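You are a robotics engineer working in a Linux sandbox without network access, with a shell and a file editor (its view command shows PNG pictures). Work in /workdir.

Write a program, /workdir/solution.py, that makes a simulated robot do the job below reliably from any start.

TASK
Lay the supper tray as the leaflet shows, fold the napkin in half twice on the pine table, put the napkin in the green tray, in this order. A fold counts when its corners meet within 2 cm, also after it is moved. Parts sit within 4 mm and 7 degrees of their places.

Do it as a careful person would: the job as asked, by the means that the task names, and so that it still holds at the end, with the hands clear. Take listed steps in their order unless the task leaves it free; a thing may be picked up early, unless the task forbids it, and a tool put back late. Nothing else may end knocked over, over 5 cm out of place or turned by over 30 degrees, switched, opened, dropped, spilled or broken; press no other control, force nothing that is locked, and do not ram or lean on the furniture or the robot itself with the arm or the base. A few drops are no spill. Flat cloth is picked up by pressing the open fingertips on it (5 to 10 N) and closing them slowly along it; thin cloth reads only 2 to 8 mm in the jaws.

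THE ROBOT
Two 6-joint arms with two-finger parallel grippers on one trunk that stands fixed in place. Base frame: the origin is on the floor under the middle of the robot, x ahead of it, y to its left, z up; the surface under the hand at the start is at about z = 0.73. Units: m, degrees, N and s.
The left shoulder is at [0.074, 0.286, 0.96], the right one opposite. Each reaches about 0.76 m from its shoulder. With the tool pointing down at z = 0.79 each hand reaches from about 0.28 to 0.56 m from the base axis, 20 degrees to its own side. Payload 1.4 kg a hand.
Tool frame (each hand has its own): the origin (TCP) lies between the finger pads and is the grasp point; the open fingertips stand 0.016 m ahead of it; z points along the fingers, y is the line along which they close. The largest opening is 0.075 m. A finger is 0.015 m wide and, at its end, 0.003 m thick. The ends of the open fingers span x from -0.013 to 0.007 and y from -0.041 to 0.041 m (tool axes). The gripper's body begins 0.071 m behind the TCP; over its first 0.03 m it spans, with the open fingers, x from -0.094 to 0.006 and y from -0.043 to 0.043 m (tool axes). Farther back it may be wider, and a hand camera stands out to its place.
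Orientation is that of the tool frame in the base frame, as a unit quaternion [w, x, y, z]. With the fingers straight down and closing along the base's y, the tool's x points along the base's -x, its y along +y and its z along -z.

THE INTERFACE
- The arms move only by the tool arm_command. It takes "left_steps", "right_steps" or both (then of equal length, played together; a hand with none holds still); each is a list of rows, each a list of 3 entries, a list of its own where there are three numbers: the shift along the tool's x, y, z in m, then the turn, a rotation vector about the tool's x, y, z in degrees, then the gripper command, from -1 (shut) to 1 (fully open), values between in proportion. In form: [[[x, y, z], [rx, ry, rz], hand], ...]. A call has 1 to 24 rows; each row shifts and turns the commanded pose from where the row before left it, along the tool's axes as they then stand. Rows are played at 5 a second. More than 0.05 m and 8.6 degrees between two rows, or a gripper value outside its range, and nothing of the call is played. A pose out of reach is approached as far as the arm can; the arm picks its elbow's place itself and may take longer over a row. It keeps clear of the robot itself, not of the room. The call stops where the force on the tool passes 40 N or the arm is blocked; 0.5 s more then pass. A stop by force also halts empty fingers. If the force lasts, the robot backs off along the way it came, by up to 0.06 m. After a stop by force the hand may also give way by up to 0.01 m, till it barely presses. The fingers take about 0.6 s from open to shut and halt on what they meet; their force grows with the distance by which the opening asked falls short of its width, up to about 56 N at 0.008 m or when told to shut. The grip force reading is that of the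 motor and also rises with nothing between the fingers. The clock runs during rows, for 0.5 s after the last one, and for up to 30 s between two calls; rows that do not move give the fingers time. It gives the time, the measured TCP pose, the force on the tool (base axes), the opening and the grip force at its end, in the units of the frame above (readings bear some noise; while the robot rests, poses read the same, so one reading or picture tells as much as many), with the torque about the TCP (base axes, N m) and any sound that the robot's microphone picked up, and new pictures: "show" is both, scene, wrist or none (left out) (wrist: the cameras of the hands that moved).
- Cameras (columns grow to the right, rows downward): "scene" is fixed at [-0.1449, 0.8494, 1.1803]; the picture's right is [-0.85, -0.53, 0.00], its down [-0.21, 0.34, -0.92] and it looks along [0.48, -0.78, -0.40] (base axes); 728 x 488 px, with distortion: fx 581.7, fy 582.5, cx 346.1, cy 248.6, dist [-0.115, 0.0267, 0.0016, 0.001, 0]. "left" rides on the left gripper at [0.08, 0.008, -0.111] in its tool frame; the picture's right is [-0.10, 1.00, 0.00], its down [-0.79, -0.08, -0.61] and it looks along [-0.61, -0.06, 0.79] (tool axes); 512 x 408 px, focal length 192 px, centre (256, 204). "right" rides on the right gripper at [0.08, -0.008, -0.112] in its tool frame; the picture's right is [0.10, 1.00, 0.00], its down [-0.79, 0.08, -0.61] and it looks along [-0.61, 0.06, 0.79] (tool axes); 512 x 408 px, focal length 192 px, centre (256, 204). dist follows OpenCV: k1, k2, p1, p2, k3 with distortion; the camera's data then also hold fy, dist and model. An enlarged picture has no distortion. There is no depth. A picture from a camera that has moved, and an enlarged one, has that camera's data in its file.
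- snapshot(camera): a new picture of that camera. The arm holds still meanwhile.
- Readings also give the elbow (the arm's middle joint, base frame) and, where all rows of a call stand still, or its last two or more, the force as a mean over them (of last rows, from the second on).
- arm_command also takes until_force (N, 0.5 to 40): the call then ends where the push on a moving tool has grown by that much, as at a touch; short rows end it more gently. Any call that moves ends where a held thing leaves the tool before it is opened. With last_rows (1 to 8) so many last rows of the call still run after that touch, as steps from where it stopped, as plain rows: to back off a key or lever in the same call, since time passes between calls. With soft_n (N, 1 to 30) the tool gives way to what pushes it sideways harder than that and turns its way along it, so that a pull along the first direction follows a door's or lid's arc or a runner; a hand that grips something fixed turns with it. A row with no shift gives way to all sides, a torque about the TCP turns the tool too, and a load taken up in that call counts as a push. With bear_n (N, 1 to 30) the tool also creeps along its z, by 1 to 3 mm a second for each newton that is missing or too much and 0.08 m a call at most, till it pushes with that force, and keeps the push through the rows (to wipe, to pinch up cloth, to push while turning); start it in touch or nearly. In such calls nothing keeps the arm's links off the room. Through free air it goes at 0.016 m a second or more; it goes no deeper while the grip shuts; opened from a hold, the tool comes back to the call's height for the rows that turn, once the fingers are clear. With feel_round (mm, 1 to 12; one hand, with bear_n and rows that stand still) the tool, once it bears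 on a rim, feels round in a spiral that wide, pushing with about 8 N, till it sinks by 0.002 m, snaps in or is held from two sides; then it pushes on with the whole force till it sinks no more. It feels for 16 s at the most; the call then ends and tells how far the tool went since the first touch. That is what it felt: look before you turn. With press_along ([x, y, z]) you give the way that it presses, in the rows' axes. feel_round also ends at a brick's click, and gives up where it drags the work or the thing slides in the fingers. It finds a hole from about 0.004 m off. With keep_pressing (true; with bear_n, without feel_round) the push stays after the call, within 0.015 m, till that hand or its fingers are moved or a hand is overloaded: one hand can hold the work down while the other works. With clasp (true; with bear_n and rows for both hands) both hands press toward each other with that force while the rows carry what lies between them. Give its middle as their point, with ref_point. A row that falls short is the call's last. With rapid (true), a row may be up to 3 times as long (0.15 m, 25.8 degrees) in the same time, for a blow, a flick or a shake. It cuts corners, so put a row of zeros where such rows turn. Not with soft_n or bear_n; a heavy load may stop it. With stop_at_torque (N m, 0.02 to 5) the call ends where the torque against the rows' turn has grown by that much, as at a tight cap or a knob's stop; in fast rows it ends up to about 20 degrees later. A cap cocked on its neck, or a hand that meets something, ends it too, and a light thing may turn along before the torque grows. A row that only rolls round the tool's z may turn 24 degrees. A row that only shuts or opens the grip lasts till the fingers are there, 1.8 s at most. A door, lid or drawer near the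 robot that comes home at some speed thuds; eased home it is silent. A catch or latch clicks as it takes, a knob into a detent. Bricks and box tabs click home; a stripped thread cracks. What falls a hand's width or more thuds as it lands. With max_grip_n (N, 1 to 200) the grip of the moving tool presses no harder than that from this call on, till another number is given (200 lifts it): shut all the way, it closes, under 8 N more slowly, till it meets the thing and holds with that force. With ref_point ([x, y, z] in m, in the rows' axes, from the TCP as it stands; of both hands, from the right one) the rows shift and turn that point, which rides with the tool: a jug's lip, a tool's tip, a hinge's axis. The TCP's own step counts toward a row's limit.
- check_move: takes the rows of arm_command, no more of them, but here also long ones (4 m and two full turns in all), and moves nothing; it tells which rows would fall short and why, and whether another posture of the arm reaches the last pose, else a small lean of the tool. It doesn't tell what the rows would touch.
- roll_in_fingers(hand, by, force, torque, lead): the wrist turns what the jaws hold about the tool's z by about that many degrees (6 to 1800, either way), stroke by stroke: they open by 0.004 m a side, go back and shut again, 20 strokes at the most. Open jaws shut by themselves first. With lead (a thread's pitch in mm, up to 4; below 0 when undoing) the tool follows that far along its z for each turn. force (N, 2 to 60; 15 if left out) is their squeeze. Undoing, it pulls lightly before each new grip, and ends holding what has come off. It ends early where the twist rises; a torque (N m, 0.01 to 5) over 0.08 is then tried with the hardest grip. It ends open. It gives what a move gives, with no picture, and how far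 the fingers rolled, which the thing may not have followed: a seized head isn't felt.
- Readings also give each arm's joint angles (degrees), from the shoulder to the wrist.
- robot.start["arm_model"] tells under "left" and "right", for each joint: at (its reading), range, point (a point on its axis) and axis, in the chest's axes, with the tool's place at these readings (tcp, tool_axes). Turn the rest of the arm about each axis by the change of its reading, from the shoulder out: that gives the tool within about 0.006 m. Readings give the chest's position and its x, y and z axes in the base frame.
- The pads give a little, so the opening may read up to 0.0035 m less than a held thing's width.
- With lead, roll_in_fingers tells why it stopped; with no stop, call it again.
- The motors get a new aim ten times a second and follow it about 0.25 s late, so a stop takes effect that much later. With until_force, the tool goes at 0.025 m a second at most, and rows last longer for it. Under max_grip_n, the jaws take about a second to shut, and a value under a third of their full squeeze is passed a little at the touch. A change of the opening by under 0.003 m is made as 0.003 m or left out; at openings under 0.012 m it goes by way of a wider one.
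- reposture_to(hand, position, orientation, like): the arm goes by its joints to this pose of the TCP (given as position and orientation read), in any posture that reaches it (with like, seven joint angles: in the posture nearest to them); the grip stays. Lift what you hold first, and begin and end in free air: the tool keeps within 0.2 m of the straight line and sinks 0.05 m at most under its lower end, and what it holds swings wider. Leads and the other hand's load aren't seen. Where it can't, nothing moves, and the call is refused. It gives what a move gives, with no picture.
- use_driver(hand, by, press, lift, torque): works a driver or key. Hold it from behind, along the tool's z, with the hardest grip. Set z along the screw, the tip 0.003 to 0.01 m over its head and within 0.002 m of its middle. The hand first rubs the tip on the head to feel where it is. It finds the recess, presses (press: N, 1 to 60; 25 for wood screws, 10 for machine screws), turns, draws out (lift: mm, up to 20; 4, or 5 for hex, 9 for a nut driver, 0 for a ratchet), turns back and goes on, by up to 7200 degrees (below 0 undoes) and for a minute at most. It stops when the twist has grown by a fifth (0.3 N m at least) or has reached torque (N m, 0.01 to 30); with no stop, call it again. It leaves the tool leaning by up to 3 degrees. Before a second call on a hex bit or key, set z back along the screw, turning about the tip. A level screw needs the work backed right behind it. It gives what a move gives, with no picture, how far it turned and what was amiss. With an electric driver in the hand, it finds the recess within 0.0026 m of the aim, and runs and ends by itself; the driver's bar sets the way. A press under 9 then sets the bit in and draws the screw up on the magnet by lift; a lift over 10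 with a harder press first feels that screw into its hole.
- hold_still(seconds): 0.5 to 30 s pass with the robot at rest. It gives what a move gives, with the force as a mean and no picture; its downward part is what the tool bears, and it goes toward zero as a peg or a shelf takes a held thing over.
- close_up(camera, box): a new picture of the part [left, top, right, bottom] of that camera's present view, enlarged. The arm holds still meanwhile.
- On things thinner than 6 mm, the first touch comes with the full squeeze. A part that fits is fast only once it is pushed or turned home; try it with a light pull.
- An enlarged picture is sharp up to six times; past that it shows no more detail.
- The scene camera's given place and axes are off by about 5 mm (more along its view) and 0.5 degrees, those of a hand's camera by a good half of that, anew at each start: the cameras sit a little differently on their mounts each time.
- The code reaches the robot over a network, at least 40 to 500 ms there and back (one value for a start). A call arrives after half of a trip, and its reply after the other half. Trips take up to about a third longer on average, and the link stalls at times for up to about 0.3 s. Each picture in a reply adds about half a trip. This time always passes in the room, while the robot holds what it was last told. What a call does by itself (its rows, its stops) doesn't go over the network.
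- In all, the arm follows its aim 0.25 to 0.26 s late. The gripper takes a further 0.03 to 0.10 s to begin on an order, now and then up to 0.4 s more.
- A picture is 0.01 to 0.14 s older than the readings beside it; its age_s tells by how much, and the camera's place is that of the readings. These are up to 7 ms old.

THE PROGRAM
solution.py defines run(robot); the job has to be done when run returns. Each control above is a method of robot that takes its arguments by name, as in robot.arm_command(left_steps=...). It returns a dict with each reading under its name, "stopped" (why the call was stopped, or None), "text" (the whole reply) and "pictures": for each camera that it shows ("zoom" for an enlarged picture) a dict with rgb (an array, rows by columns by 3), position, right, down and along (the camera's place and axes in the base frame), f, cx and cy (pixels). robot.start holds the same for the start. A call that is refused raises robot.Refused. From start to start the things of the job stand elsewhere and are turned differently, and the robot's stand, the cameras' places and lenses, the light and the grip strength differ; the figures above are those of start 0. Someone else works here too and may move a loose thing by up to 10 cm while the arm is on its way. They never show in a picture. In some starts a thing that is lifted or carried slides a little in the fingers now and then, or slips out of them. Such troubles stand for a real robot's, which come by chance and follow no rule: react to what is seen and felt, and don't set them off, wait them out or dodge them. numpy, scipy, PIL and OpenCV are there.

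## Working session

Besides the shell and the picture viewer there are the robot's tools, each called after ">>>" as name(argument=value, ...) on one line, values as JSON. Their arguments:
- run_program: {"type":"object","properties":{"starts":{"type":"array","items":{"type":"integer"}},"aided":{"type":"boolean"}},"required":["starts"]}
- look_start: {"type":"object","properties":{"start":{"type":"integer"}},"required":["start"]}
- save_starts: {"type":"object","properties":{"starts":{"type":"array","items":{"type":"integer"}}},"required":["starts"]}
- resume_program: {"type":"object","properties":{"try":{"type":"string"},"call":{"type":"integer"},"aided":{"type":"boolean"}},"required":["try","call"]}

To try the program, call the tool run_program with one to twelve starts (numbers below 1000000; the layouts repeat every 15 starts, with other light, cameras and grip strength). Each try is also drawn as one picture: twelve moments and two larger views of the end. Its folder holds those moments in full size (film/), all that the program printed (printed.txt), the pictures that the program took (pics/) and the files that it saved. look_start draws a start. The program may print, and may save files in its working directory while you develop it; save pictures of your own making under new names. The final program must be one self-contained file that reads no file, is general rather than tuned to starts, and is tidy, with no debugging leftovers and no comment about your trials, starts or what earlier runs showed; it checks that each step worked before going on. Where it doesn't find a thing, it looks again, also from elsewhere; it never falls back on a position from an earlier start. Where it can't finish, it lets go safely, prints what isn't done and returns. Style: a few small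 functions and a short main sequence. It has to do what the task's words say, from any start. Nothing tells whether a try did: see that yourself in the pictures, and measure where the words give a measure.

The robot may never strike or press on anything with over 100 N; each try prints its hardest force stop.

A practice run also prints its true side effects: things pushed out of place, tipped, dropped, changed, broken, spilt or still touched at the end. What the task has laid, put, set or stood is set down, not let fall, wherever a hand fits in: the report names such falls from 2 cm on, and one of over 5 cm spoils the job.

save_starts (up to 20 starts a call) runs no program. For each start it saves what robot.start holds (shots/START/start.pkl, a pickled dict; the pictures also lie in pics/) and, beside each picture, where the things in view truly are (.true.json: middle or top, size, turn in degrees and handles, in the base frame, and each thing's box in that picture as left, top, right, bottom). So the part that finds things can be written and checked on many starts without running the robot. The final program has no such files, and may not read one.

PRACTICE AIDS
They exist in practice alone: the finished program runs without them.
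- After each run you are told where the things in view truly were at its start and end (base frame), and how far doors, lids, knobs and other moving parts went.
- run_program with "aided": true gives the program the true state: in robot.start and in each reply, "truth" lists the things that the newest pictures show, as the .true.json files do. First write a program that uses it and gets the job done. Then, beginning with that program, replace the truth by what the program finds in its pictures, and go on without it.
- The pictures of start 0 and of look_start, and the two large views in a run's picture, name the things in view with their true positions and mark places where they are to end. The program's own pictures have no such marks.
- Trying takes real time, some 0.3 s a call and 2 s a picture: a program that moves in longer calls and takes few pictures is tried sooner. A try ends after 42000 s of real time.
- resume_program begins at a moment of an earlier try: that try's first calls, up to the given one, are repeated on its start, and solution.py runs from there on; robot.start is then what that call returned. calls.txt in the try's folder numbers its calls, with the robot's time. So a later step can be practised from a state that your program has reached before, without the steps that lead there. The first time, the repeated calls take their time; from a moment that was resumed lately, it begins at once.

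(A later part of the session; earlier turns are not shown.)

```bash
cd /workdir; cat src/b_models.py src/c_seeing.py src/e_survey.py
```

```text
# ---------------------------------------------------------------- what things look like

class Edge(namedtuple("Edge", "rows outward colour top_only")):
    """The outermost of some rows of points, one under the other; its colour falls off outward.

    With top_only it counts only where the topmost row is outermost.
    """

    def seen_from(self, camera):
        rays = self.rows - camera[:3, 3]
        outermost = np.arctan2(np.sum(rays * self.outward, axis=2), -rays[..., 2]).argmax(axis=0)
        points = self.rows[outermost, np.arange(len(outermost))]
        return points, np.cross(UP, self.outward), ~(self.top_only & (outermost > 0))


class Silhouette(namedtuple("Silhouette", "body cover colour")):
    """The outline of a convex body, where another one does not cover it."""

    def seen_from(self, camera):
        def flat(points):
            local = apply(np.linalg.inv(camera), points)
            return np.float32(1000 * local[:, :2] / local[:, 2:])

        corners = self.body[cv2.convexHull(flat(self.body), clockwise=True, returnPoints=False).ravel()]
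        points = np.concatenate([np.linspace(a, b, 1 + int(np.linalg.norm(b - a) / 0.004), endpoint=False)
                                 for a, b in zip(corners, np.roll(corners, -1, axis=0))])
        ways, cover = np.roll(points, -1, axis=0) - points, cv2.convexHull(flat(self.cover))
        shown = [cv2.pointPolygonTest(cover, point.tolist(), True) < -5 for point in flat(points + ways / 2)]
        return points + ways / 2, unit(ways), np.array(shown)


PINE_WARMTH, PINE_TINT, PINE_LIGHT = 0.39, 0.04, 115
CONTRAST = {
    "red": lambda r, g, b: r - 1.6 * g + 0.45 * b,
    "gold": lambda r, g, b: g - 0.6 * b,
    "green": lambda r, g, b: (1.5 * g - r - 0.5 * b) * 70 / (g + 60),
    "celadon": lambda r, g, b: 1.6 * g - r,
    "navy": lambda r, g, b: b - r,
    "white": lambda r, g, b: np.minimum(r, b),
}


def lathed(profile):
    return np.concatenate([circle(radius) + z * UP for radius, z in profile])


def round_edge(profile, colour, top_only=False, centre=(0, 0), sense=1):
    return Edge(lathed(profile).reshape(len(profile), -1, 3) + (*centre, 0), sense * circle(1.0), colour, top_only)


def straight_edges(corners, heights, colour, trim, top_only=False):
    """The sides of an anticlockwise polygon, without its corners."""
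    corners, edges = np.pad(corners, ((0, 0), (0, 1))), []
    for a, b in zip(corners, np.roll(corners, -1, axis=0)):
        along, count = unit(b - a), max(6, int(np.linalg.norm(b - a) / 0.008))
        rows = np.array([np.linspace(a + trim * along, b - trim * along, count) + z * UP for z in heights])
        edges.append(Edge(rows, np.tile(np.cross(along, UP), (count, 1)), colour, top_only))
    return edges


def rectangle(x, y):
    return np.array([(x, y), (-x, y), (-x, -y), (x, -y)])


TRAY_HALF, TRAY_FLOOR, REST_TOP = (0.085, 0.1375), 0.005, 0.0195
GREEN_HALF, GREEN_FLOOR, GREEN_RIM = 0.105, 0.005, 0.030
STICK_HALF, STICK_THICK, STAND_TOP = 0.106, 0.007, 0.0135
NAPKIN, CLOTH = 0.322, 0.0013

# What stands in the hands' way: half its ground plan, its height, and how much it leans back.
Box = namedtuple("Box", "half height slope")
BOXES = {
    "tray": Box(TRAY_HALF, 0.012, 0),
    "green tray": Box((GREEN_HALF, GREEN_HALF), GREEN_RIM, 0),
    "stand": Box((0.032, 0.095), 0.02, 0),
    "leaflet": Box((0.09, 0.21), 0.27, 0.7),
}

# The rim's radius and height, the same for points down the wall, and the radius of the foot.
Vessel = namedtuple("Vessel", "radius height wall foot colour")
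VESSELS = {
    "rice bowl": Vessel(0.0497, 0.0545, [(0.0497, 0.0545), (0.043, 0.023)], 0.0243, "white"),
    "relish dish": Vessel(0.0287, 0.0265, [(0.0265, 0.0265), (0.0287, 0.0255), (0.0273, 0.013)], 0.0182, "green"),
    "tea cup": Vessel(0.0267, 0.0575, [(0.0267, 0.0575), (0.0255, 0.02), (0.0248, 0.014)], 0.0201, "navy"),
}
FOOT, RING = 0.006, 0.0043    # the height of the feet, and how far outside them the tray's gold rings run
STICKS = ("first chopstick", "second chopstick")

# The leaflet's steps, as places in the tray's frame: x away from the diner, y to the diner's left.
PLACES = {
    "rice bowl": (0.0225, 0.078, TRAY_FLOOR),
    "relish dish": (0.030, -0.018, TRAY_FLOOR),
    "tea cup": (0.030, -0.094, TRAY_FLOOR),
    "first chopstick": (-0.0615, 0, REST_TOP + STICK_THICK / 2),
    "second chopstick": (-0.05, 0, REST_TOP + STICK_THICK / 2),
}
# The jaws' opening before a thing is taken, while it is held, and to let it go.
OPENINGS = {"rice bowl": (0.03, 0.005, 0.02), "relish dish": (WIDE, 0.057, 0.068),
            "tea cup": (WIDE, 0.053, 0.066), **dict.fromkeys(STICKS, (0.018, 0.006, 0.0095))}

STICK_PLAN = rectangle(0.003, STICK_HALF) * [(0.8, 1), (0.8, 1), (1.17, 1), (1.17, 1)]
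# A chopstick's outline, and that of its top alone for when its sides are in the shade. The third edge is the thick end.
STICK_OUTLINES = [straight_edges(STICK_PLAN, heights, "white", 0.001) for heights in ((0.003, -0.003), (0.003,))]
BODIES = {**{name: lathed([*v.wall, (v.foot, 0)]) for name, v in VESSELS.items()},
          **dict.fromkeys(STICKS, np.concatenate([side.rows[0] for side in STICK_OUTLINES[0]]))}
EDGES = {
    # The vessels are known by their rims alone, as their glossy walls mirror what they stand on.
    "rice bowl": [round_edge([VESSELS["rice bowl"][:2]], "white")],
    "relish dish": [round_edge([VESSELS["relish dish"][:2]], "celadon")],
    "tea cup": [round_edge([(0.0267, 0.0575), (0.0255, 0.013)], "navy", True),
                round_edge([(0.0235, 0.0575)], "navy", sense=-1)],
    "tray": straight_edges(rectangle(*TRAY_HALF), (0.013, 0.004), "red", 0.016)
    + [round_edge([(v.foot + RING + sense * 0.002, z) for z in (0.010, TRAY_FLOOR)], "gold", True, PLACES[name][:2], sense)
       for name, v in VESSELS.items() for sense in (1, -1)],
    "green tray": straight_edges(rectangle(GREEN_HALF, GREEN_HALF), (GREEN_RIM, 0), "green", 0.02, True),
}


def held_edges(name):
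    """A vessel in the hand shows from the side, so all of its outline is used."""
    vessel = VESSELS[name]
    body, foot = (lathed([*part, (vessel.foot, FOOT)]) for part in (vessel.wall, [(vessel.foot, 0)]))
    return [Silhouette(body, foot, vessel.colour), Silhouette(foot, body, vessel.colour), *EDGES[name][1:]]


# Convex pieces of the gripper in the tool's frame; a finger's y counts from its inner face.
FINGER = [
    [(0.006, 0, TIP), (0.006, 0.003, TIP), (-0.009, 0, TIP), (-0.009, 0.003, TIP),
     (0.006, 0, -0.056), (0.006, 0.022, -0.056), (-0.05, 0, -0.056), (-0.05, 0.022, -0.056)],
    [(-0.009, 0, TIP), (-0.094, 0, -0.05), (-0.094, 0.008, -0.056), (0, 0, -0.056), (0, 0.02, -0.056)],
]
PALM = list(itertools.product((-0.09, 0.006), (-0.05, 0.05), (-0.056, -0.1)))
WRIST = [list(itertools.product((0.0, 0.1), (-0.025, 0.025), (-0.1, -0.135))),
         list(itertools.product((-0.09, 0.0), (-0.045, 0.045), (-0.1, -0.2)))]
FINGER_END = np.array([(0.005, 0.0077, -0.012), (0.006, 0.0027, 0.015), (0.006, 0.0002, TIP),
                       (-0.008, 0.0002, TIP), (-0.02, 0.0002, 0.004)])


def gripper_pieces(opening):
    return [(np.array(piece) + [0, opening / 2, 0]) * [1, side, 1]
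            for piece in FINGER for side in (1, -1)] + [np.array(PALM)]


# ---------------------------------------------------------------- seeing

class Arm:
    """One arm with the estimate of its errors."""

    # Joint offsets, shift of the base, shift of the tool, shift and turn of the camera.
    SIGMA = np.r_[np.radians([0.5, 1, 1, 4, 3, 4]), [0.02] * 3, [0.006] * 3, [0.003] * 3, [0.005] * 3]
    # What those leave unexplained; it changes as the joints move.
    SLACK = np.array([0.0012] * 3 + [0.004] * 3)

    def __init__(self, robot, hand, estimate):
        start = robot.start
        self.robot, self.hand, self.estimate, self.slack = robot, hand, estimate, hand + " slack"
        self.chain = Chain(start["arm_model"][hand], np.array(start["chest position"]))
        self.joints, self.side = self.chain.home, 1 if hand == "left" else -1
        estimate.reset(hand, 0.0, self.SIGMA)
        estimate.reset(self.slack, 0.0, self.SLACK)
        self.read(start)
        self.aim, self.asked, self.load = self.reading, self.opening, 0.0
        self.mount = np.linalg.inv(self.reading) @ camera_reading(start["pictures"][hand])
        self.gains = colour_gains(start["pictures"][hand]["rgb"])
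        self.anchor()

    def anchor(self):
        """Take in that the fingertips lie within some millimetres of their reading."""
        def residuals(mean):
            return (self.tool(mean=mean) - self.reading)[:3, 3] / 0.007
        self.estimate.update(residuals, [self.hand], 9)

    def read(self, reply):
        w, x, y, z = reply[self.hand + "_orientation"]
        self.opening = reply[self.hand + "_opening"]
        self.force = np.array(reply.get(self.hand + "_mean force", reply[self.hand + "_force"]))
        self.follow(pose(reply[self.hand + "_position"], Rotation.from_quat([x, y, z, w]).as_matrix()))

    def follow(self, reading):
        joints = self.chain.inverse(reading, self.joints)[0]
        kept = np.exp(-np.linalg.norm(joints - self.joints))
        self.estimate.fade(self.slack, kept, self.SLACK * np.sqrt(1 - kept ** 2))
        self.reading, self.joints = reading, joints

    def tool(self, joints=None, mean=None):
        errors, slack = self.estimate.get(self.hand, mean), self.estimate.get(self.slack, mean)
        frame = self.chain.forward((self.joints if joints is None else joints) + errors[:6])[0]
        return pose(apply(frame, errors[9:12]) + errors[6:9] + slack[:3], turn(slack[3:]) @ frame[:3, :3])

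    def camera_in_tool(self, mean=None):
        errors = self.estimate.get(self.hand, mean)
        return pose(self.mount[:3, 3] + errors[12:15], turn(errors[15:]) @ self.mount[:3, :3])

    def joints_for(self, target):
        """The joint readings at which the tool truly has this pose, and the distance left over."""
        errors, slack = self.estimate.get(self.hand), self.estimate.get(self.slack)
        rotation = turn(-slack[3:]) @ target[:3, :3]
        position = target[:3, 3] - slack[:3] - errors[6:9] - rotation @ errors[9:12]
        joints, miss = self.chain.inverse(pose(position, rotation), self.chain.home)
        return joints - errors[:6], miss

    def reading_for(self, target):
        joints = self.joints_for(target)[0]
        return self.chain.forward(joints)[0] @ np.linalg.inv(self.tool(joints)) @ target

    def bend(self, joints):
        """The elbow's angle, less a margin where the wrist truly lies farther out than it reads."""
        shift = np.r_[self.estimate.get(self.hand)[6:9], 0, 0, 0]
        return joints[2] + 0.75 * min(0, np.linalg.pinv(self.chain.forward(joints)[1])[2] @ shift)

    def room(self, target):
        """Degrees left to the nearest joint limit, or to a stretched elbow; below 0 out of reach."""
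        joints, miss = self.joints_for(target)
        if miss > 1e-3:
            return -90.0
        low, high = self.chain.limits.T
        return np.degrees(min(*(joints - low), *(high - joints), 2 * (self.bend(joints) - STRETCHED)))

    def drawn_in(self, reading):
        """This reading, or one nearer to the shoulder if it would stretch the elbow."""
        for _ in range(20):
            if self.bend(self.chain.inverse(reading, self.joints)[0]) > STRETCHED - 0.02:
                break
            reading = shifted(reading, 0.004 * unit((self.chain.points[0] - reading[:3, 3]) * (1, 1, 0)))
        return reading


def camera_reading(picture):
    axes = np.c_[picture["right"], picture["down"], picture["along"]]
    return pose(picture["position"], turn(turn_of(axes)))


def hues(rgb):
    """How far each pixel tends to yellow rather than blue, and to red rather than green."""
    r, g, b = np.moveaxis(np.log(rgb + 6), -1, 0)
    return g - b, r - 1.45 * g + 0.45 * b


def colour_gains(rgb):
    """The gains that take a camera's colour cast and dimness out of a picture of the pine table."""
    rgb, gains = cv2.blur(np.float32(rgb), (3, 3)), np.ones(3)
    for _ in range(3):
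        warm, tint = hues(rgb * gains)
        woody = (rgb[..., 0] > 45) & (rgb[..., 0] < 250) & (np.abs(tint - PINE_TINT) < 0.17) & (warm > 0.25)
        if woody.mean() > 0.02:
            excess = np.median(warm[woody]) - PINE_WARMTH
            gains *= np.exp([PINE_TINT - np.median(tint[woody]) - 0.45 * excess, 0, excess])
            gains *= max(1, PINE_LIGHT / np.median(rgb[woody, 1])) / gains[1]
    return np.float32(gains)


class View:
    """A picture from a hand's camera. It is to be used before that hand moves on."""

    def __init__(self, arm, picture):
        arm.follow(camera_reading(picture) @ np.linalg.inv(arm.mount))
        self.arm, self.f, self.centre = arm, picture["f"], np.array([picture["cx"], picture["cy"]]) - 0.5
        self.rgb = cv2.GaussianBlur(picture["rgb"] * arm.gains, (0, 0), 0.7)

    def camera(self, mean=None):
        return self.arm.tool(mean=mean) @ self.arm.camera_in_tool(mean)

    def pixels(self, points, camera=None):
        local = apply(np.linalg.inv(self.camera() if camera is None else camera), points)
        return self.f * local[..., :2] / np.maximum(local[..., 2:], 1e-3) + self.centre

    def on_plane(self, pixels, z):
        camera = self.camera()
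        rays = np.c_[(pixels - self.centre) / self.f, np.ones(len(pixels))] @ camera[:3, :3].T
        return camera[:3, 3] + rays * (z - camera[2, 3]) / np.minimum(rays[:, 2:], -1e-3)

    def open_pixels(self):
        """1 where the hand's own gripper doesn't hide the room."""
        mask = np.ones(self.rgb.shape[:2], np.float32)
        for piece in gripper_pieces(self.arm.opening):
            outline = cv2.convexHull(np.int32(self.pixels(piece, self.arm.camera_in_tool()).round()))
            cv2.fillConvexPoly(mask, outline, 0)
            cv2.polylines(mask, [outline], True, 0, int(self.f / 50))
        return mask

    def colours(self):
        """Masks of the colours that tell the things apart."""
        warm, tint = hues(self.rgb)
        lit = self.rgb.max(axis=2) > 30
        woody = lit & (np.abs(tint) < 0.13) & (warm > 0.25)
        wood = np.median(warm[woody]) if woody.mean() > 0.05 else PINE_WARMTH
        blue = ndimage.binary_opening(lit & (warm < wood - 0.52) & (tint < -0.16))
        return {
            "red": lit & (tint > 0.25),
            "brown": (tint > 0.14) & (warm > 0.1),
            "green": lit & (tint < -0.16) & (warm > -0.04),
            "blue": blue,
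            "cloth": lit & (warm < wood - 0.45) & (self.rgb[..., 2] > 1.18 * self.rgb[..., 0]),
            "navy": (warm < wood - 0.48) & ~ndimage.binary_dilation(blue, iterations=4),
            "wood": woody & (warm > wood - 0.14),
            "white": (np.abs(tint) < 0.1) & (warm > -0.1) & (warm < wood - 0.2) & (self.rgb[..., 1] > 70),
        }


def sample(image, pixels):
    pixels = np.float32(np.clip(pixels, -9999, 9999))
    return cv2.remap(np.float32(image), pixels[..., 0], pixels[..., 1], cv2.INTER_LINEAR)


def find_edge(view, edge, camera, reach, clear):
    """Search across an edge for its step in colour: its points in view, their pixels, normals, success.

    The camera's pose is given in the frame of the thing.
    """
    points, directions, shown = edge.seen_from(camera)
    pixels, rows = view.pixels(points, camera), np.arange(len(points))
    along = unit(view.pixels(points + 1e-4 * directions, camera) - pixels)
    normals = along[:, ::-1] * [-1, 1]
    scale = view.f / np.linalg.norm(points - camera[:3, 3], axis=1)
    offsets = np.outer(np.maximum(reach * scale, 2.5), np.linspace(-1.25, 1.25, 51))
    lines = pixels[:, None] + offsets[..., None] * normals[:, None]
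    profile = np.mean([sample(view.rgb, lines + aside * along[:, None]) for aside in (-1.5, 0, 1.5)], axis=0)
    spacing = np.median(offsets[:, 1] - offsets[:, 0])
    blur = max(1.0, 0.8 / spacing)
    drop = -ndimage.gaussian_filter1d(CONTRAST[edge.colour](*np.moveaxis(profile, -1, 0)), blur, order=1)
    drop *= 2.5 * blur / (profile.mean(axis=(1, 2))[:, None] + 20)
    merit = drop * np.exp(-np.linspace(-1, 1, 51) ** 2)
    peaks = (merit == ndimage.maximum_filter1d(merit, 5)) & (drop > 0.04)
    best = 5 + np.argmax((merit * peaks)[:, 5:-5], axis=1)
    found = peaks[rows, best]
    free = sample(clear, lines) > 0.99
    seen = free[:, 20:31].all(axis=1) & shown
    found &= free[rows, best - 4] & free[rows, best + 4]
    return [a[seen] for a in (points, lines[rows, best], normals / np.hypot(1, 0.0008 * scale)[:, None], found)]


def unhidden(view, name):
    """1 where neither the gripper nor a vessel hides this thing."""
    estimate, clear = view.arm.estimate, view.open_pixels()

    def distance(thing):
        return np.linalg.norm(estimate.get(thing)[:2] - view.camera()[:2, 3])

    for other in VESSELS.keys() & estimate.slots.keys() - {name}:
        outline = view.pixels(apply(estimate.where(other), BODIES[other]))
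        if np.abs(outline).max() < 1e4 and (name not in VESSELS or distance(other) < distance(name) + 0.03):
            cv2.fillConvexPoly(clear, cv2.convexHull(np.int32(outline)), 0)
    return clear


def fit(view, name, reach=0.005, least=0.55, mean=None, edges=None):
    """Lay a thing's edges on the picture; if enough of them match, update its pose and the arm's errors."""
    estimate, clear = view.arm.estimate, unhidden(view, name)
    mean = estimate.mean if mean is None else mean

    def residuals(values):
        expected = view.pixels(apply(estimate.where(name, values), points[found]), view.camera(values))
        return np.sum((expected - pixels[found]) * normals[found], axis=1)

    for width in [*np.geomspace(reach, 0.0015, 2 + int(reach / 0.004)), 0.0015]:
        camera = np.linalg.inv(estimate.where(name, mean)) @ view.camera(mean)
        parts = [find_edge(view, edge, camera, width, clear) for edge in edges or EDGES[name]]
        points, pixels, normals, found = map(np.concatenate, zip(*parts))
        if found.sum() < 12:
            return False
        mean, cov = estimate.solve(residuals, [view.arm.hand, view.arm.slack, name], mean, max(0.8, width / 0.003))
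    matched = np.sum(np.abs(residuals(mean)) < 1.0)
    TRACE("fit", view, name, mean, points, pixels, found, matched, residuals(mean))  # DEV
    if matched < max(12, least * len(found)):
        return False
    estimate.mean, estimate.cov = mean, cov
    return True


def fit_fingers(view):
    """Correct the camera's place on the hand by where the ends of the open fingers show."""
    arm = view.arm
    ends = [(FINGER_END + [0, arm.opening / 2, 0]) * [1, side, 1] for side in (1, -1)]
    slopes = np.gradient(cv2.GaussianBlur(np.log(view.rgb + 10), (0, 0), view.f / 400), axis=(1, 0))
    shifts = np.array(list(itertools.product(np.linspace(-0.07, 0.07, 85) * view.f, repeat=2)))
    seen = []
    for end in ends:
        corners = view.pixels(end, arm.camera_in_tool())
        outline = np.concatenate([np.linspace(a, b, count, endpoint=False)
                                  for a, b, count in zip(corners, corners[1:], (24, 4, 12, 12))])
        along, lines = unit(np.diff(outline, axis=0)), outline[:-1] + shifts[:, None]
        step = sample(slopes[0], lines) * along[:, 1:] - sample(slopes[1], lines) * along[:, :1]
        seen.append(corners[2] + shifts[np.sqrt(np.linalg.norm(step, axis=2)).sum(axis=1).argmax()])

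    def residuals(mean):
        expected = view.pixels([end[2] for end in ends], arm.camera_in_tool(mean))
        return np.ravel(expected - seen) / (0.003 * view.f)

    arm.estimate.update(residuals, [arm.hand], 6)
    TRACE("fingers", np.round(residuals(arm.estimate.mean), 1))  # DEV


# The table seen from above, as a grid of cells.
CELL = 0.002
GRID = np.stack(np.meshgrid(np.arange(0.1, 0.9, CELL), np.arange(-0.7, 0.6, CELL), indexing="ij"), axis=-1)


def from_above(view, z=TABLE):
    """The colour masks laid on the level plane at z; under "seen", where the view reaches."""
    pixels = view.pixels(np.dstack([GRID, np.full(GRID.shape[:2], z)]))
    seen = sample(view.open_pixels(), pixels) > 0.99
    masks = {name: seen & (sample(mask, pixels) > 0.5) for name, mask in view.colours().items()}
    masks["cloth"] &= sample(cv2.erode(unhidden(view, "napkin"), None), pixels) > 0.99
    return {"seen": seen, "rgb": sample(view.rgb, pixels), **masks}


def stencil(outlines, yaw, margin):
    """Grid masks of some convex outlines turned by yaw, and of a band round them."""
    size = int((np.linalg.norm(np.concatenate(outlines), axis=1).max() + margin) / CELL) + 2
    inside = np.zeros((2 * size + 1, 2 * size + 1), np.uint8)
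    for outline in outlines:
        cells = outline[:, :2] @ flat_pose(0, 0, 0, yaw)[:2, :2].T / CELL + size
        cv2.fillConvexPoly(inside, np.int32(cells[:, ::-1].round()), 1)
    distance = cv2.distanceTransform(1 - inside, cv2.DIST_L2, 3) * CELL
    return np.float32(inside), np.float32((distance > 0.4 * margin) & (distance < margin))


def best_match(mask, around, seen, outlines, yaws=(0,), margin=0.02):
    """Where the outlines are filled by one mask and surrounded by the other: (score, x, y, yaw)."""
    def share(image, kernel):
        total, visible = (cv2.filter2D(np.float32(a), -1, kernel, borderType=cv2.BORDER_CONSTANT)
                          for a in (image & seen, seen))
        return total / np.maximum(visible, 0.6 * kernel.sum())

    matches = []
    for yaw in yaws:
        inside, band = stencil(outlines, yaw, margin)
        score = share(mask, inside) * share(around, band)
        score = cv2.GaussianBlur(score, (0, 0), 2)
        cell = np.unravel_index(score.argmax(), score.shape)
        matches.append((score[cell], *GRID[cell], yaw))
    return max(matches)


# ---------------------------------------------------------------- looking round

# Poses (x, y, z, yaw, tilt, roll) of the left and the right hand, well above all that stands on the table.
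LOOKOUTS = [
    ((0.33, 0.28, 0.93, 0, -5, 0), (0.30, -0.28, 0.93, 0, -5, 0)),
    ((0.38, 0.28, 0.90, 70, 5, 0), (0.36, -0.20, 0.88, -75, 10, 0)),
    ((0.35, -0.08, 0.90, -5, -5, -20), (0.45, -0.32, 0.93, 0, 0, 0)),
    ((0.40, 0.28, 0.88, -75, 15, 0), (0.38, -0.30, 0.88, 70, 15, 0)),
]
ON_TABLE = [0.05, 0.05, 1e-4, 1e-4, 1e-4, 0.2]    # how uncertain the place and the turn of a tray are at first
TRAYS = {"tray": ("red", TRAY_HALF, 0.008), "green tray": ("green", (GREEN_HALF, GREEN_HALF), 0.02)}


def lookout(x, y, z, *angles):
    return pose((x, y, z), pointing(*angles))


def find_tray(view, name, known):
    """Search the whole view for one of the trays; if its place is known, this tells the arm's errors."""
    estimate, (colour, half, height) = view.arm.estimate, TRAYS[name]
    masks = from_above(view, TABLE + height)
    score, x, y, yaw = best_match(masks[colour], ~masks[colour], masks["seen"], [rectangle(*half)], range(-40, 45, 8))
    TRACE("find", name, np.round([score, x, y, yaw], 3))  # DEV
    if score < 0.5:
        return False
    before = estimate.mean.copy(), estimate.cov.copy(), dict(estimate.slots)
    if not known:
        estimate.put(name, flat_pose(x, y, TABLE, yaw), ON_TABLE)
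    middle = view.pixels((x, y, TABLE))
    mean, _ = estimate.solve(lambda m: (view.pixels(estimate.get(name, m)[:3], view.camera(m)) - middle) / 4,
                             [view.arm.hand, name], estimate.mean, 99)
    if (known and fit(view, name, 0.014, mean=mean)) or fit(view, name, 0.025, mean=mean):
        return True
    estimate.mean, estimate.cov, estimate.slots = before
    return False


def find_wall(view):
    """Where the table ends to the right of the tray, counted from the tray's middle."""
    estimate, masks = view.arm.estimate, from_above(view)
    x, y = estimate.get("tray")[:2]
    rows, ys = np.abs(GRID[:, 0, 0] - x - 0.15) < 0.2, GRID[0, :, 1]
    bare = masks["wood"][rows].sum(axis=0) <= 0.25 * masks["seen"][rows].sum(axis=0)
    wall = ys[bare & (ys < y - TRAY_HALF[1] - 0.02)].max()
    TRACE("wall", wall - y)  # DEV
    return wall - y


def overview(arms):
    """The colour masks of the whole table, each half as the hand above it sees it."""
    estimate = arms[0].estimate
    x = max(estimate.get("tray")[0] - 0.02, 0.27)
    y = (estimate.get("tray")[1] + estimate.get("green tray")[1]) / 2
    reply = move({arm: [lookout(x, y + 0.15 * arm.side, 1.03, -8 * arm.side, 15)] for arm in arms},
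                 step=0.04, opening=WIDE, show="wrist")
    views = [View(arm, reply["pictures"][arm.hand]) for arm in arms]
    for view, (nearer, farther) in zip(views[::-1], itertools.permutations(TRAYS)):
        if not fit(view, nearer, 0.012):
            find_tray(view, nearer, False)
        fit(view, farther, 0.012)
    left, right = map(from_above, views)
    on_left = left["seen"] & ((GRID[..., 1] > y) | ~right["seen"])
    return {name: np.where(on_left, left[name], right[name]) for name in left if name != "rgb"}


def find_obstacles(estimate, masks):
    """Find the chopsticks' stand by its dark rails, and the leaflet by its lower edge."""
    ahead, left = np.moveaxis(GRID - estimate.get("tray")[:2], -1, 0)
    dark = masks["brown"] & (left > TRAY_HALF[1] + 0.01) & (ahead < 0.2)
    rails = [rectangle(0.014, 0.06), *(rectangle(0.035, 0.006) + (0, y) for y in (-0.063, 0.063))]
    score, x, y, yaw = best_match(dark, ~dark, masks["seen"], rails, range(-40, 41, 4))
    TRACE("stand", np.round([score, x, y, yaw], 3))  # DEV
    if score > 0.25:
        estimate.put("stand", flat_pose(x, y, TABLE, yaw), [0.01] * 6)
    paper = ndimage.binary_opening(masks["white"], iterations=3) & (ahead > 0.2)
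    foot = paper & np.roll(masks["wood"] | masks["cloth"], 7, axis=0)
    depth, width = BOXES["leaflet"].half
    score, x, y, yaw = best_match(foot, ~foot, masks["seen"], [rectangle(0.005, width)], range(-30, 31, 2))
    TRACE("leaflet", np.round([score, x, y, yaw], 3))  # DEV
    if score > 0.25:
        estimate.put("leaflet", flat_pose(x, y, TABLE, yaw) @ pose((depth - 0.007, 0, 0)), [0.01] * 6)


def survey(arms):
    """Look at the trays from several sides, which finds them and tells the arms' errors."""
    reply, known, walls, views = arms[0].robot.start, set(), [], {arm: [] for arm in arms}
    for poses in [None] + LOOKOUTS:
        if poses:
            reply = move({arm: [lookout(*p)] for arm, p in zip(arms, poses)}, show="wrist")
        for arm, nearest in zip(arms[::-1], TRAYS):
            view = View(arm, reply["pictures"][arm.hand])
            views[arm].append(view)
            for name in dict.fromkeys([nearest, "tray"]):
                if (name == nearest or name in known) and find_tray(view, name, name in known):
                    known.add(name)
            if nearest == "tray" and "tray" in known:
                walls.append(find_wall(view))
    for arm in arms:
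        view = View(arm, reply["pictures"][arm.hand])
        view.rgb = np.mean([v.rgb for v in views[arm]], axis=0)
        fit_fingers(view)
    if len(known) < len(TRAYS):
        raise Failed("the trays were not found")
    arm.estimate.reset("wall", arm.estimate.get("tray")[1] + np.median(walls), [0.01])
    find_obstacles(arm.estimate, overview(arms))
```

```bash
cd /workdir; cat dev/t66.py; cat dev/off.py; cat dev/lay.py; cat dev/ed.py; cat dev/nap.py; cat dev/tips.py; cat dev/t61.py
```

```text
exec(open("off.py").read())
D=pickle.load(open('ov.pkl','rb')); R={}
for d,c,M,t,e in D:
    if t['lies_open']<.96 or t['top_z']>.748: continue
    M={k:np.unpackbits(v)[:GRID[...,0].size].reshape(GRID.shape[:2])>0 for k,v in M.items()}
    T=A(t['own_corners'])[[1,2,3,0],:2]; near=np.r_[T.mean(0),TABLE]; P=cloth_points(M,pose(near))+near[:2]
    yaw=(cv2.minAreaRect(np.float32(P))[2]+45)%90-45; Q=flat_pose(0,0,0,yaw)[:2,:2]; L=P@Q
    ex=L[(L@SQUARE[:,:2].T).argmax(0)]
    est={'old':ex+.003*SQUARE[:,:2]}
    for r in (.015,.025,.04):
        est[r]=A([s*(L[np.linalg.norm(L-x,axis=1)<r]*s).max(0)+.002*s for x,s in zip(ex,SQUARE[:,:2])])
    for k,v in est.items():
        v=v@Q.T; R.setdefault(k,[]).append([np.linalg.norm(v[i]-v[j])-np.linalg.norm(T[i]-T[j]) for i,j in((0,3),(1,2),(0,2),(1,3),(0,1),(2,3))])
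for k,v in R.items(): v=A(v)*1e3; print(k,len(v),v.mean(0).round(1),v.std(0).round(1),v.min(0).round())
"""offline helpers: exec the sources, draw fits"""
import glob,pickle,sys,time,json
from mont import mont
SHOWN=[];VERB=[True]
def TRACE(kind,*a):
    if kind=='fit':
        view,name,mean,points,pixels,found,matched,res=a
        TRACE.last=(name,len(found),int(found.sum()),int(matched),round(float(np.median(abs(res))),2))
        if VERB[0]: print('   fit',*TRACE.last)
        if not hasattr(view,'im'): view.im=cv2.resize(np.uint8(np.clip(view.rgb[...,::-1],0,255)),None,fx=2,fy=2,interpolation=cv2.INTER_CUBIC); SHOWN.append(view.im)
        u=view.pixels(apply(view.arm.estimate.where(name,mean),points),view.camera(mean))
        for p,q,f in zip(u,pixels,found):
            cv2.circle(view.im,tuple(np.int32(p*2+1).tolist()),2 if view.f<250 else 5,(255,255,0) if f else (255,0,255),-1)
            if f: cv2.circle(view.im,tuple(np.int32(q*2+1).tolist()),1,(0,0,255),-1)
    elif VERB[0]: print('  ',kind,*a)
for f in sorted(glob.glob('/workdir/src/*.py')): exec(compile(open(f).read(),f,'exec'))
np.set_printoptions(linewidth=200,suppress=True,precision=4)
A=np.array
def load(run):
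    log=pickle.load(open('/workdir/runs/'+run+'/log.pkl','rb'))
    for l in log:
        for p in (l[2].get('pictures') or {}).values():
            if p['rgb'].ndim==1: p['rgb']=cv2.imdecode(p['rgb'],1)
    return log
def arm_str(a):
    e=a.estimate.get(a.hand); return ' '.join(str(np.round(v,1)) for v in(np.degrees(e[:6]),e[6:9]*1e3,e[9:12]*1e3,e[12:15]*1e3,np.degrees(e[15:])))
class Replay:
    class Refused(Exception): pass
    def __init__(s,log): s.log=log; s.i=0; s.start=log[0][2]
    def __getattr__(s,n):
        def f(**k):
            s.i+=1; assert s.log[s.i][0]==n,(s.i,n,s.log[s.i][0]); return s.log[s.i][2]
        return f
def at_call(log,i):
    """arms in the state before call i, then having read its reply"""
    e,st,extra=pickle.loads(log[i][3]); est=Estimate(); r=Replay(log); r.i=i; arms={h:Arm(r,h,est) for h in HANDS}; est.__dict__.update(e)
    for a,d in zip(arms.values(),st):
        a.__dict__.update(d)
        if a.hand+'_position' in log[i][2]: a.read(log[i][2])
    return arms
def view_at(log,i,h=None):
    arms=at_call(log,i); h=log[i][1].get('camera',h); P=log[i][2]['pictures']
    return View(arms[h],P.get('zoom') or P[h])
def truth_at(log,i):
    T={}
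    for l in log[:i+1]:
        st=[t for t in l[2].get('truth') or [] if t['name']=='long chopstick']
        if st: T['sticks']=st
        for t in l[2].get('truth') or []: T[t['name']]=t
    return T
LAY=A([(.33,-.28,.49,.31),(.28,-.28,.29,.30),(.33,-.34,.37,.23),(.28,-.28,.36,.33),(.38,-.34,.42,.27),(.38,-.28,.41,.30),(.33,-.34,.44,.25),(.38,-.28,.48,.30),(.28,-.28,.35,.32),(.38,-.28,.45,.30),(.38,-.39,.41,.20),(.28,-.28,.30,.33),(.28,-.39,.41,.20),(.28,-.28,.35,.32),(.33,-.39,.37,.21)])
NAP=A([(.53,.02),(.42,.04),(.46,0),(.42,.04),(.57,0),(.56,.02),(.48,-.03),(.51,.04),(.49,.02),(.54,.05),(.52,-.04),(.45,.05),(.46,-.04),(.45,.03),(.52,-.05)])
def layout(r):
    T=r.T; return int(np.linalg.norm(np.c_[LAY,NAP]-[*T['supper tray']['centre'][:2],*T['green tray']['centre'][:2],*T['napkin']['centre'][:2]],axis=1).argmin())
V={}
def sub(p,a,b):
    p='/workdir/'+p; s=open(p).read(); assert s.count(a)==1,(p,s.count(a),a); open(p,'w').write(s.replace(a,b))
import sys,re,glob,ast,numpy as np
run=sys.argv[1]; only=sys.argv[2:]
for d in sorted(glob.glob(f'/workdir/runs/{run}_start*'),key=lambda s:int(s.split('start')[-1])):
    s=d.split('start')[-1]
    if only and s not in only: continue
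    print('==',s,'layout',int(s)%15); call=0
    for l in open(d+'/out.txt'):
        m=re.match(r'#(\d+)',l)
        if m: call=int(m[1])
        m=re.match(r'  napkin (\w+) (\[\[.*\]\]) (\S+) (\S+)',l)
        if m and m[1]!='seen':
            c=np.array(ast.literal_eval(m[2]))*1e3
            if m[1] in('gathered','pinched'): print('  #%d %-8s sides'%(call,m[1]),np.linalg.norm(c[1]-c[2]).round(),np.linalg.norm(c[0]-c[3]).round(),'top',m[3])
            elif m[1] in('FOLD1','scooped'): print('  #%d %-8s'%(call,m[1]),'c2-c1',(c[2]-c[1]).round().astype(int),'c3-c0',(c[3]-c[0]).round().astype(int),'top',m[3])
            else: print('  #%d %-8s'%(call,m[1]),'c0',c[0].round().astype(int),*['c%d%s'%(i,(c[i]-c[0]).round().astype(int)) for i in(1,2,3)],'max',int(max(np.linalg.norm(a-b) for a in c for b in c)),'top',m[3])
        elif re.search(r'HELD|Trying|Failed:|Not done|Error|NOTE (end|edge|right|inside)',l): print('     ',l.strip()[:120])
"""tips.py RUNGLOB marker offsets cols [box]: crops of the k-th last 'tips' close-ups before each marker line"""
import sys,glob,re,pickle,cv2
from mont import mont
ims=[];lab=[]
box=eval(sys.argv[5]) if len(sys.argv)>5 else (.2,.2,.85,.8)
for g in sys.argv[1].split(','):
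  for d in sorted(glob.glob('/workdir/runs/'+g.replace('_','_start'))):
    txt=open(d+'/out.txt').read(); log=None
    for m in re.finditer(sys.argv[2],txt):
        log=log or pickle.load(open(d+'/log.pkl','rb'))
        cs=[int(c) for c in re.findall(r'^#(\d+) close_up',txt[:m.start()],re.M)]
        h=re.findall(r'HELD (.*)',txt[:m.start()])[-1]
        for k in eval(sys.argv[3]+','):
            im=cv2.imdecode(log[cs[-k]][2]['pictures']['zoom']['rgb'],1)[...,::-1]; H,W=im.shape[:2]
            im=im[int(box[1]*H):int(box[3]*H),int(box[0]*W):int(box[2]*W)]; f=(1900//int(sys.argv[4]))/im.shape[1]
            ims.append(cv2.resize(im,None,fx=f,fy=f,interpolation=cv2.INTER_AREA)); lab.append('%s:%d %s'%(d.split('start')[-1],cs[-k],h))
cv2.imwrite('/workdir/dev/m1.jpg',mont(ims,int(sys.argv[4]),1,lab))
# dry run of put_away from logged states with a fake robot that follows commands
exec(open("off.py").read())
VERB[0]=False
import re
class Fake:
    class Refused(Exception): pass
    def __init__(s,arms,start): s.arms=arms; s.start=start; s.n=0
    def check_move(s,**k): return {'text':'ok'}
    def arm_command(s,**k):
        r={'stopped':None,'pictures':{}}
        for a in s.arms:
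            for row_ in k.get(a.hand+'_steps',[]):
                m=3 if k.get('rapid') else 1
                assert np.linalg.norm(row_[0])<.05*m and np.linalg.norm(row_[1])<8.6*m,row_
            q=Rotation.from_matrix(a.aim[:3,:3]).as_quat()
            r.update({a.hand+'_position':a.aim[:3,3],a.hand+'_orientation':np.r_[q[3],q[:3]],a.hand+'_opening':max(a.asked,.002),a.hand+'_force':[0,0,0]})
        return r
def TRACE(k,*a):
    if k.startswith(('NOTE','reach','station')): print('  ',k,*a)
look=lambda arm,reply=None:None
from_above=lambda *a:None
overview=lambda arms:None
cloth_points=lambda m,f:np.c_[np.zeros(50),np.linspace(-.1,0,50)]
for run in ('136','140','142','147','139'):
    log=load('032_start'+run); txt=open('/workdir/runs/032_start'+run+'/out.txt').read()
    key='caught' if run=='139' else 'napkin FOLD2'
    if key not in txt: continue
    c=int(re.findall(r'^#(\d+)',txt[:txt.index(key)],re.M)[-1])
    arms=list(at_call(log,c).values()); f=Fake(arms,log[0][2])
    for a in arms: a.robot=f; a.aim=a.reading
    T=A(truth_at(log,c)['napkin']['own_corners']); print(run)
    t=time.time()
    if run=='139': free_corner(arms[0],np.r_[T[2,:2],TABLE])
    else:
        find_folded=lambda *a:flat_pose(T[0,0]-.08,T[0,1]+.08)
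        put_away(arms)
    print(time.time()-t)
```

```bash
cd /workdir/dev; python3 t66.py; cat ../src/g_laying.py | grep -n "def \|^[A-Z]" ; grep -n "def let_go" -A22 ../src/g_laying.py; grep -n "def box_gaps" -A16 ../src/*.py; grep -n "def look\b" -A16 ../src/*.py;  grep -n "def look(" -A16 ../src/*.py
```

```text
old 76 [ 3.1  4.6  4.1 -3.9 -0.2 -7.5] [5.9 4.4 7.  4.  2.7 6.1] [ -3.  -2.  -3. -33.  -7. -56.]
0.015 76 [ 4.7  6.6  6.6 -0.6  1.  -4.1] [5.4 4.6 7.2 3.9 2.4 6.1] [  0.  -1.  -2. -28.  -6. -53.]
0.025 76 [ 5.1  7.1  7.5  0.1  1.3 -3. ] [5.4 4.7 7.3 3.9 2.5 6.2] [  0.   3.   0. -28.  -5. -53.]
0.04 76 [ 5.3  7.5  7.8  0.5  1.5 -2.8] [5.4 4.8 7.4 4.  2.6 6.3] [  1.   3.   1. -28.  -5. -53.]
3:def holds(name):
14:def plan_grip(arm, name, opening):
23:    def cost(tool, hand):
29:    def free(end, spin, hold):
45:def pick_up(arm, name, hold, opening):
49:    def above(height):
70:def set_down(arm, name, hold):
93:def let_go(arm):
103:def in_place(estimate, name, within):
111:def lay(arm, name, seen=False):
134:def square_sticks(arm):
151:def misplaced(arm):
93:def let_go(arm):
94-    """Lower what the hand holds till it touches down, open the fingers and raise the hand."""
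95-    if holding(arm):
96-        for _ in range(3):
97-            grip([arm], 0.0, 20, bear_n=3)
98-        grip([arm], min(WIDE, arm.opening + 0.012), 2)
99-    if arm.tool()[2, 3] < CLEAR:
100-        play({arm: [(shifted(arm.aim, height * UP), arm.asked) for height in np.linspace(0.01, 0.06, 6)]})
101-
102-
103-def in_place(estimate, name, within):
104-    off = np.linalg.inv(place_of(estimate, name)) @ estimate.where(name)
105-    TRACE("off", name, np.round(off[:3, 3] * 1e3, 1), round(lean_of(off), 1))  # DEV
106-    if name in VESSELS:    # a vessel that stands level near its ring stands in it
107-        return np.linalg.norm(off[:3, 3]) < 0.005 and lean_of(off) < 3.5
108-    return np.linalg.norm(off[:2, 3]) < within and abs(yaw_of(off[:3, 0])) < 4
109-
110-
111-def lay(arm, name, seen=False):
112-    """Put a thing on its place, trying again till it is seen to sit there."""
113-    estimate = arm.estimate
114-    for tries in range(7):
115-        if not seen:
../src/f_finding.py:14:def box_gaps(estimate, points, names):
../src/f_finding.py-15-    """How far each point stays from the nearest of these boxes."""
../src/f_finding.py-16-    gaps = np.ones(len(points))
../src/f_finding.py-17-    for name in estimate.slots.keys() & names:
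../src/f_finding.py-18-        local, box = apply(np.linalg.inv(estimate.where(name)), points), BOXES[name]
../src/f_finding.py-19-        beside = (np.abs(local[:, :2] - np.outer(local[:, 2], (box.slope, 0))) - box.half).max(axis=1)
../src/f_finding.py-20-        gaps = np.minimum(gaps, np.maximum(beside, local[:, 2] - box.height))
../src/f_finding.py-21-    return gaps
../src/f_finding.py-22-
../src/f_finding.py-23-
../src/f_finding.py-24-def clearance(estimate, points, but=None):
../src/f_finding.py-25-    """How far the points stay from the wall, the leaflet and the vessels."""
../src/f_finding.py-26-    gaps = [points[:, 1].min() - estimate.get("wall")[0], box_gaps(estimate, points, ["leaflet"]).min()]
../src/f_finding.py-27-    for name in VESSELS.keys() & estimate.slots.keys() - {but}:
../src/f_finding.py-28-        x, y, z = (points - estimate.get(name)[:3]).T
../src/f_finding.py-29-        gaps.append(np.maximum(np.hypot(x, y) - VESSELS[name].radius, z - VESSELS[name].height).min())
../src/f_finding.py-30-    return min(gaps)
../src/f_finding.py:134:def look(arm, reply=None):
../src/f_finding.py-135-    """The reply's picture, or else a new one; the trays in it tell the arm's present errors."""
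../src/f_finding.py-136-    view = View(arm, reply["pictures"][arm.hand]) if reply else glance(arm)
../src/f_finding.py-137-    view.trays = [name for name in TRAYS if fit(view, name, 0.007, 0.45)]
../src/f_finding.py-138-    return view
../src/f_finding.py-139-
../src/f_finding.py-140-
../src/f_finding.py-141-def measure(arm, name, frame):
../src/f_finding.py-142-    """Find a thing close to where it is expected, in an enlarged picture; in the fingers it may have slid down."""
../src/f_finding.py-143-    estimate = arm.estimate
../src/f_finding.py-144-    view = glance(arm, np.concatenate([apply(frame, BODIES[name] + margin) for margin in circle(0.018, 4)]))
../src/f_finding.py-145-    outlines = STICK_OUTLINES if name in STICKS else [held_edges(name) if holding(arm) else EDGES[name]]
../src/f_finding.py-146-    if holding(arm):
../src/f_finding.py-147-        sigma, guesses = HELD, [(0.004, 0), (0.008, 0), (0.008, -0.01 * UP)]
../src/f_finding.py-148-    elif name in STICKS:
../src/f_finding.py-149-        sigma, guesses = LYING, [(0.006, along * frame[:3, 1]) for along in (0, 0.008, -0.008, 0.016)]
../src/f_finding.py-150-    else:
../src/f_finding.py:134:def look(arm, reply=None):
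../src/f_finding.py-135-    """The reply's picture, or else a new one; the trays in it tell the arm's present errors."""
../src/f_finding.py-136-    view = View(arm, reply["pictures"][arm.hand]) if reply else glance(arm)
../src/f_finding.py-137-    view.trays = [name for name in TRAYS if fit(view, name, 0.007, 0.45)]
../src/f_finding.py-138-    return view
../src/f_finding.py-139-
../src/f_finding.py-140-
../src/f_finding.py-141-def measure(arm, name, frame):
../src/f_finding.py-142-    """Find a thing close to where it is expected, in an enlarged picture; in the fingers it may have slid down."""
../src/f_finding.py-143-    estimate = arm.estimate
../src/f_finding.py-144-    view = glance(arm, np.concatenate([apply(frame, BODIES[name] + margin) for margin in circle(0.018, 4)]))
../src/f_finding.py-145-    outlines = STICK_OUTLINES if name in STICKS else [held_edges(name) if holding(arm) else EDGES[name]]
../src/f_finding.py-146-    if holding(arm):
../src/f_finding.py-147-        sigma, guesses = HELD, [(0.004, 0), (0.008, 0), (0.008, -0.01 * UP)]
../src/f_finding.py-148-    elif name in STICKS:
../src/f_finding.py-149-        sigma, guesses = LYING, [(0.006, along * frame[:3, 1]) for along in (0, 0.008, -0.008, 0.016)]
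../src/f_finding.py-150-    else:
```

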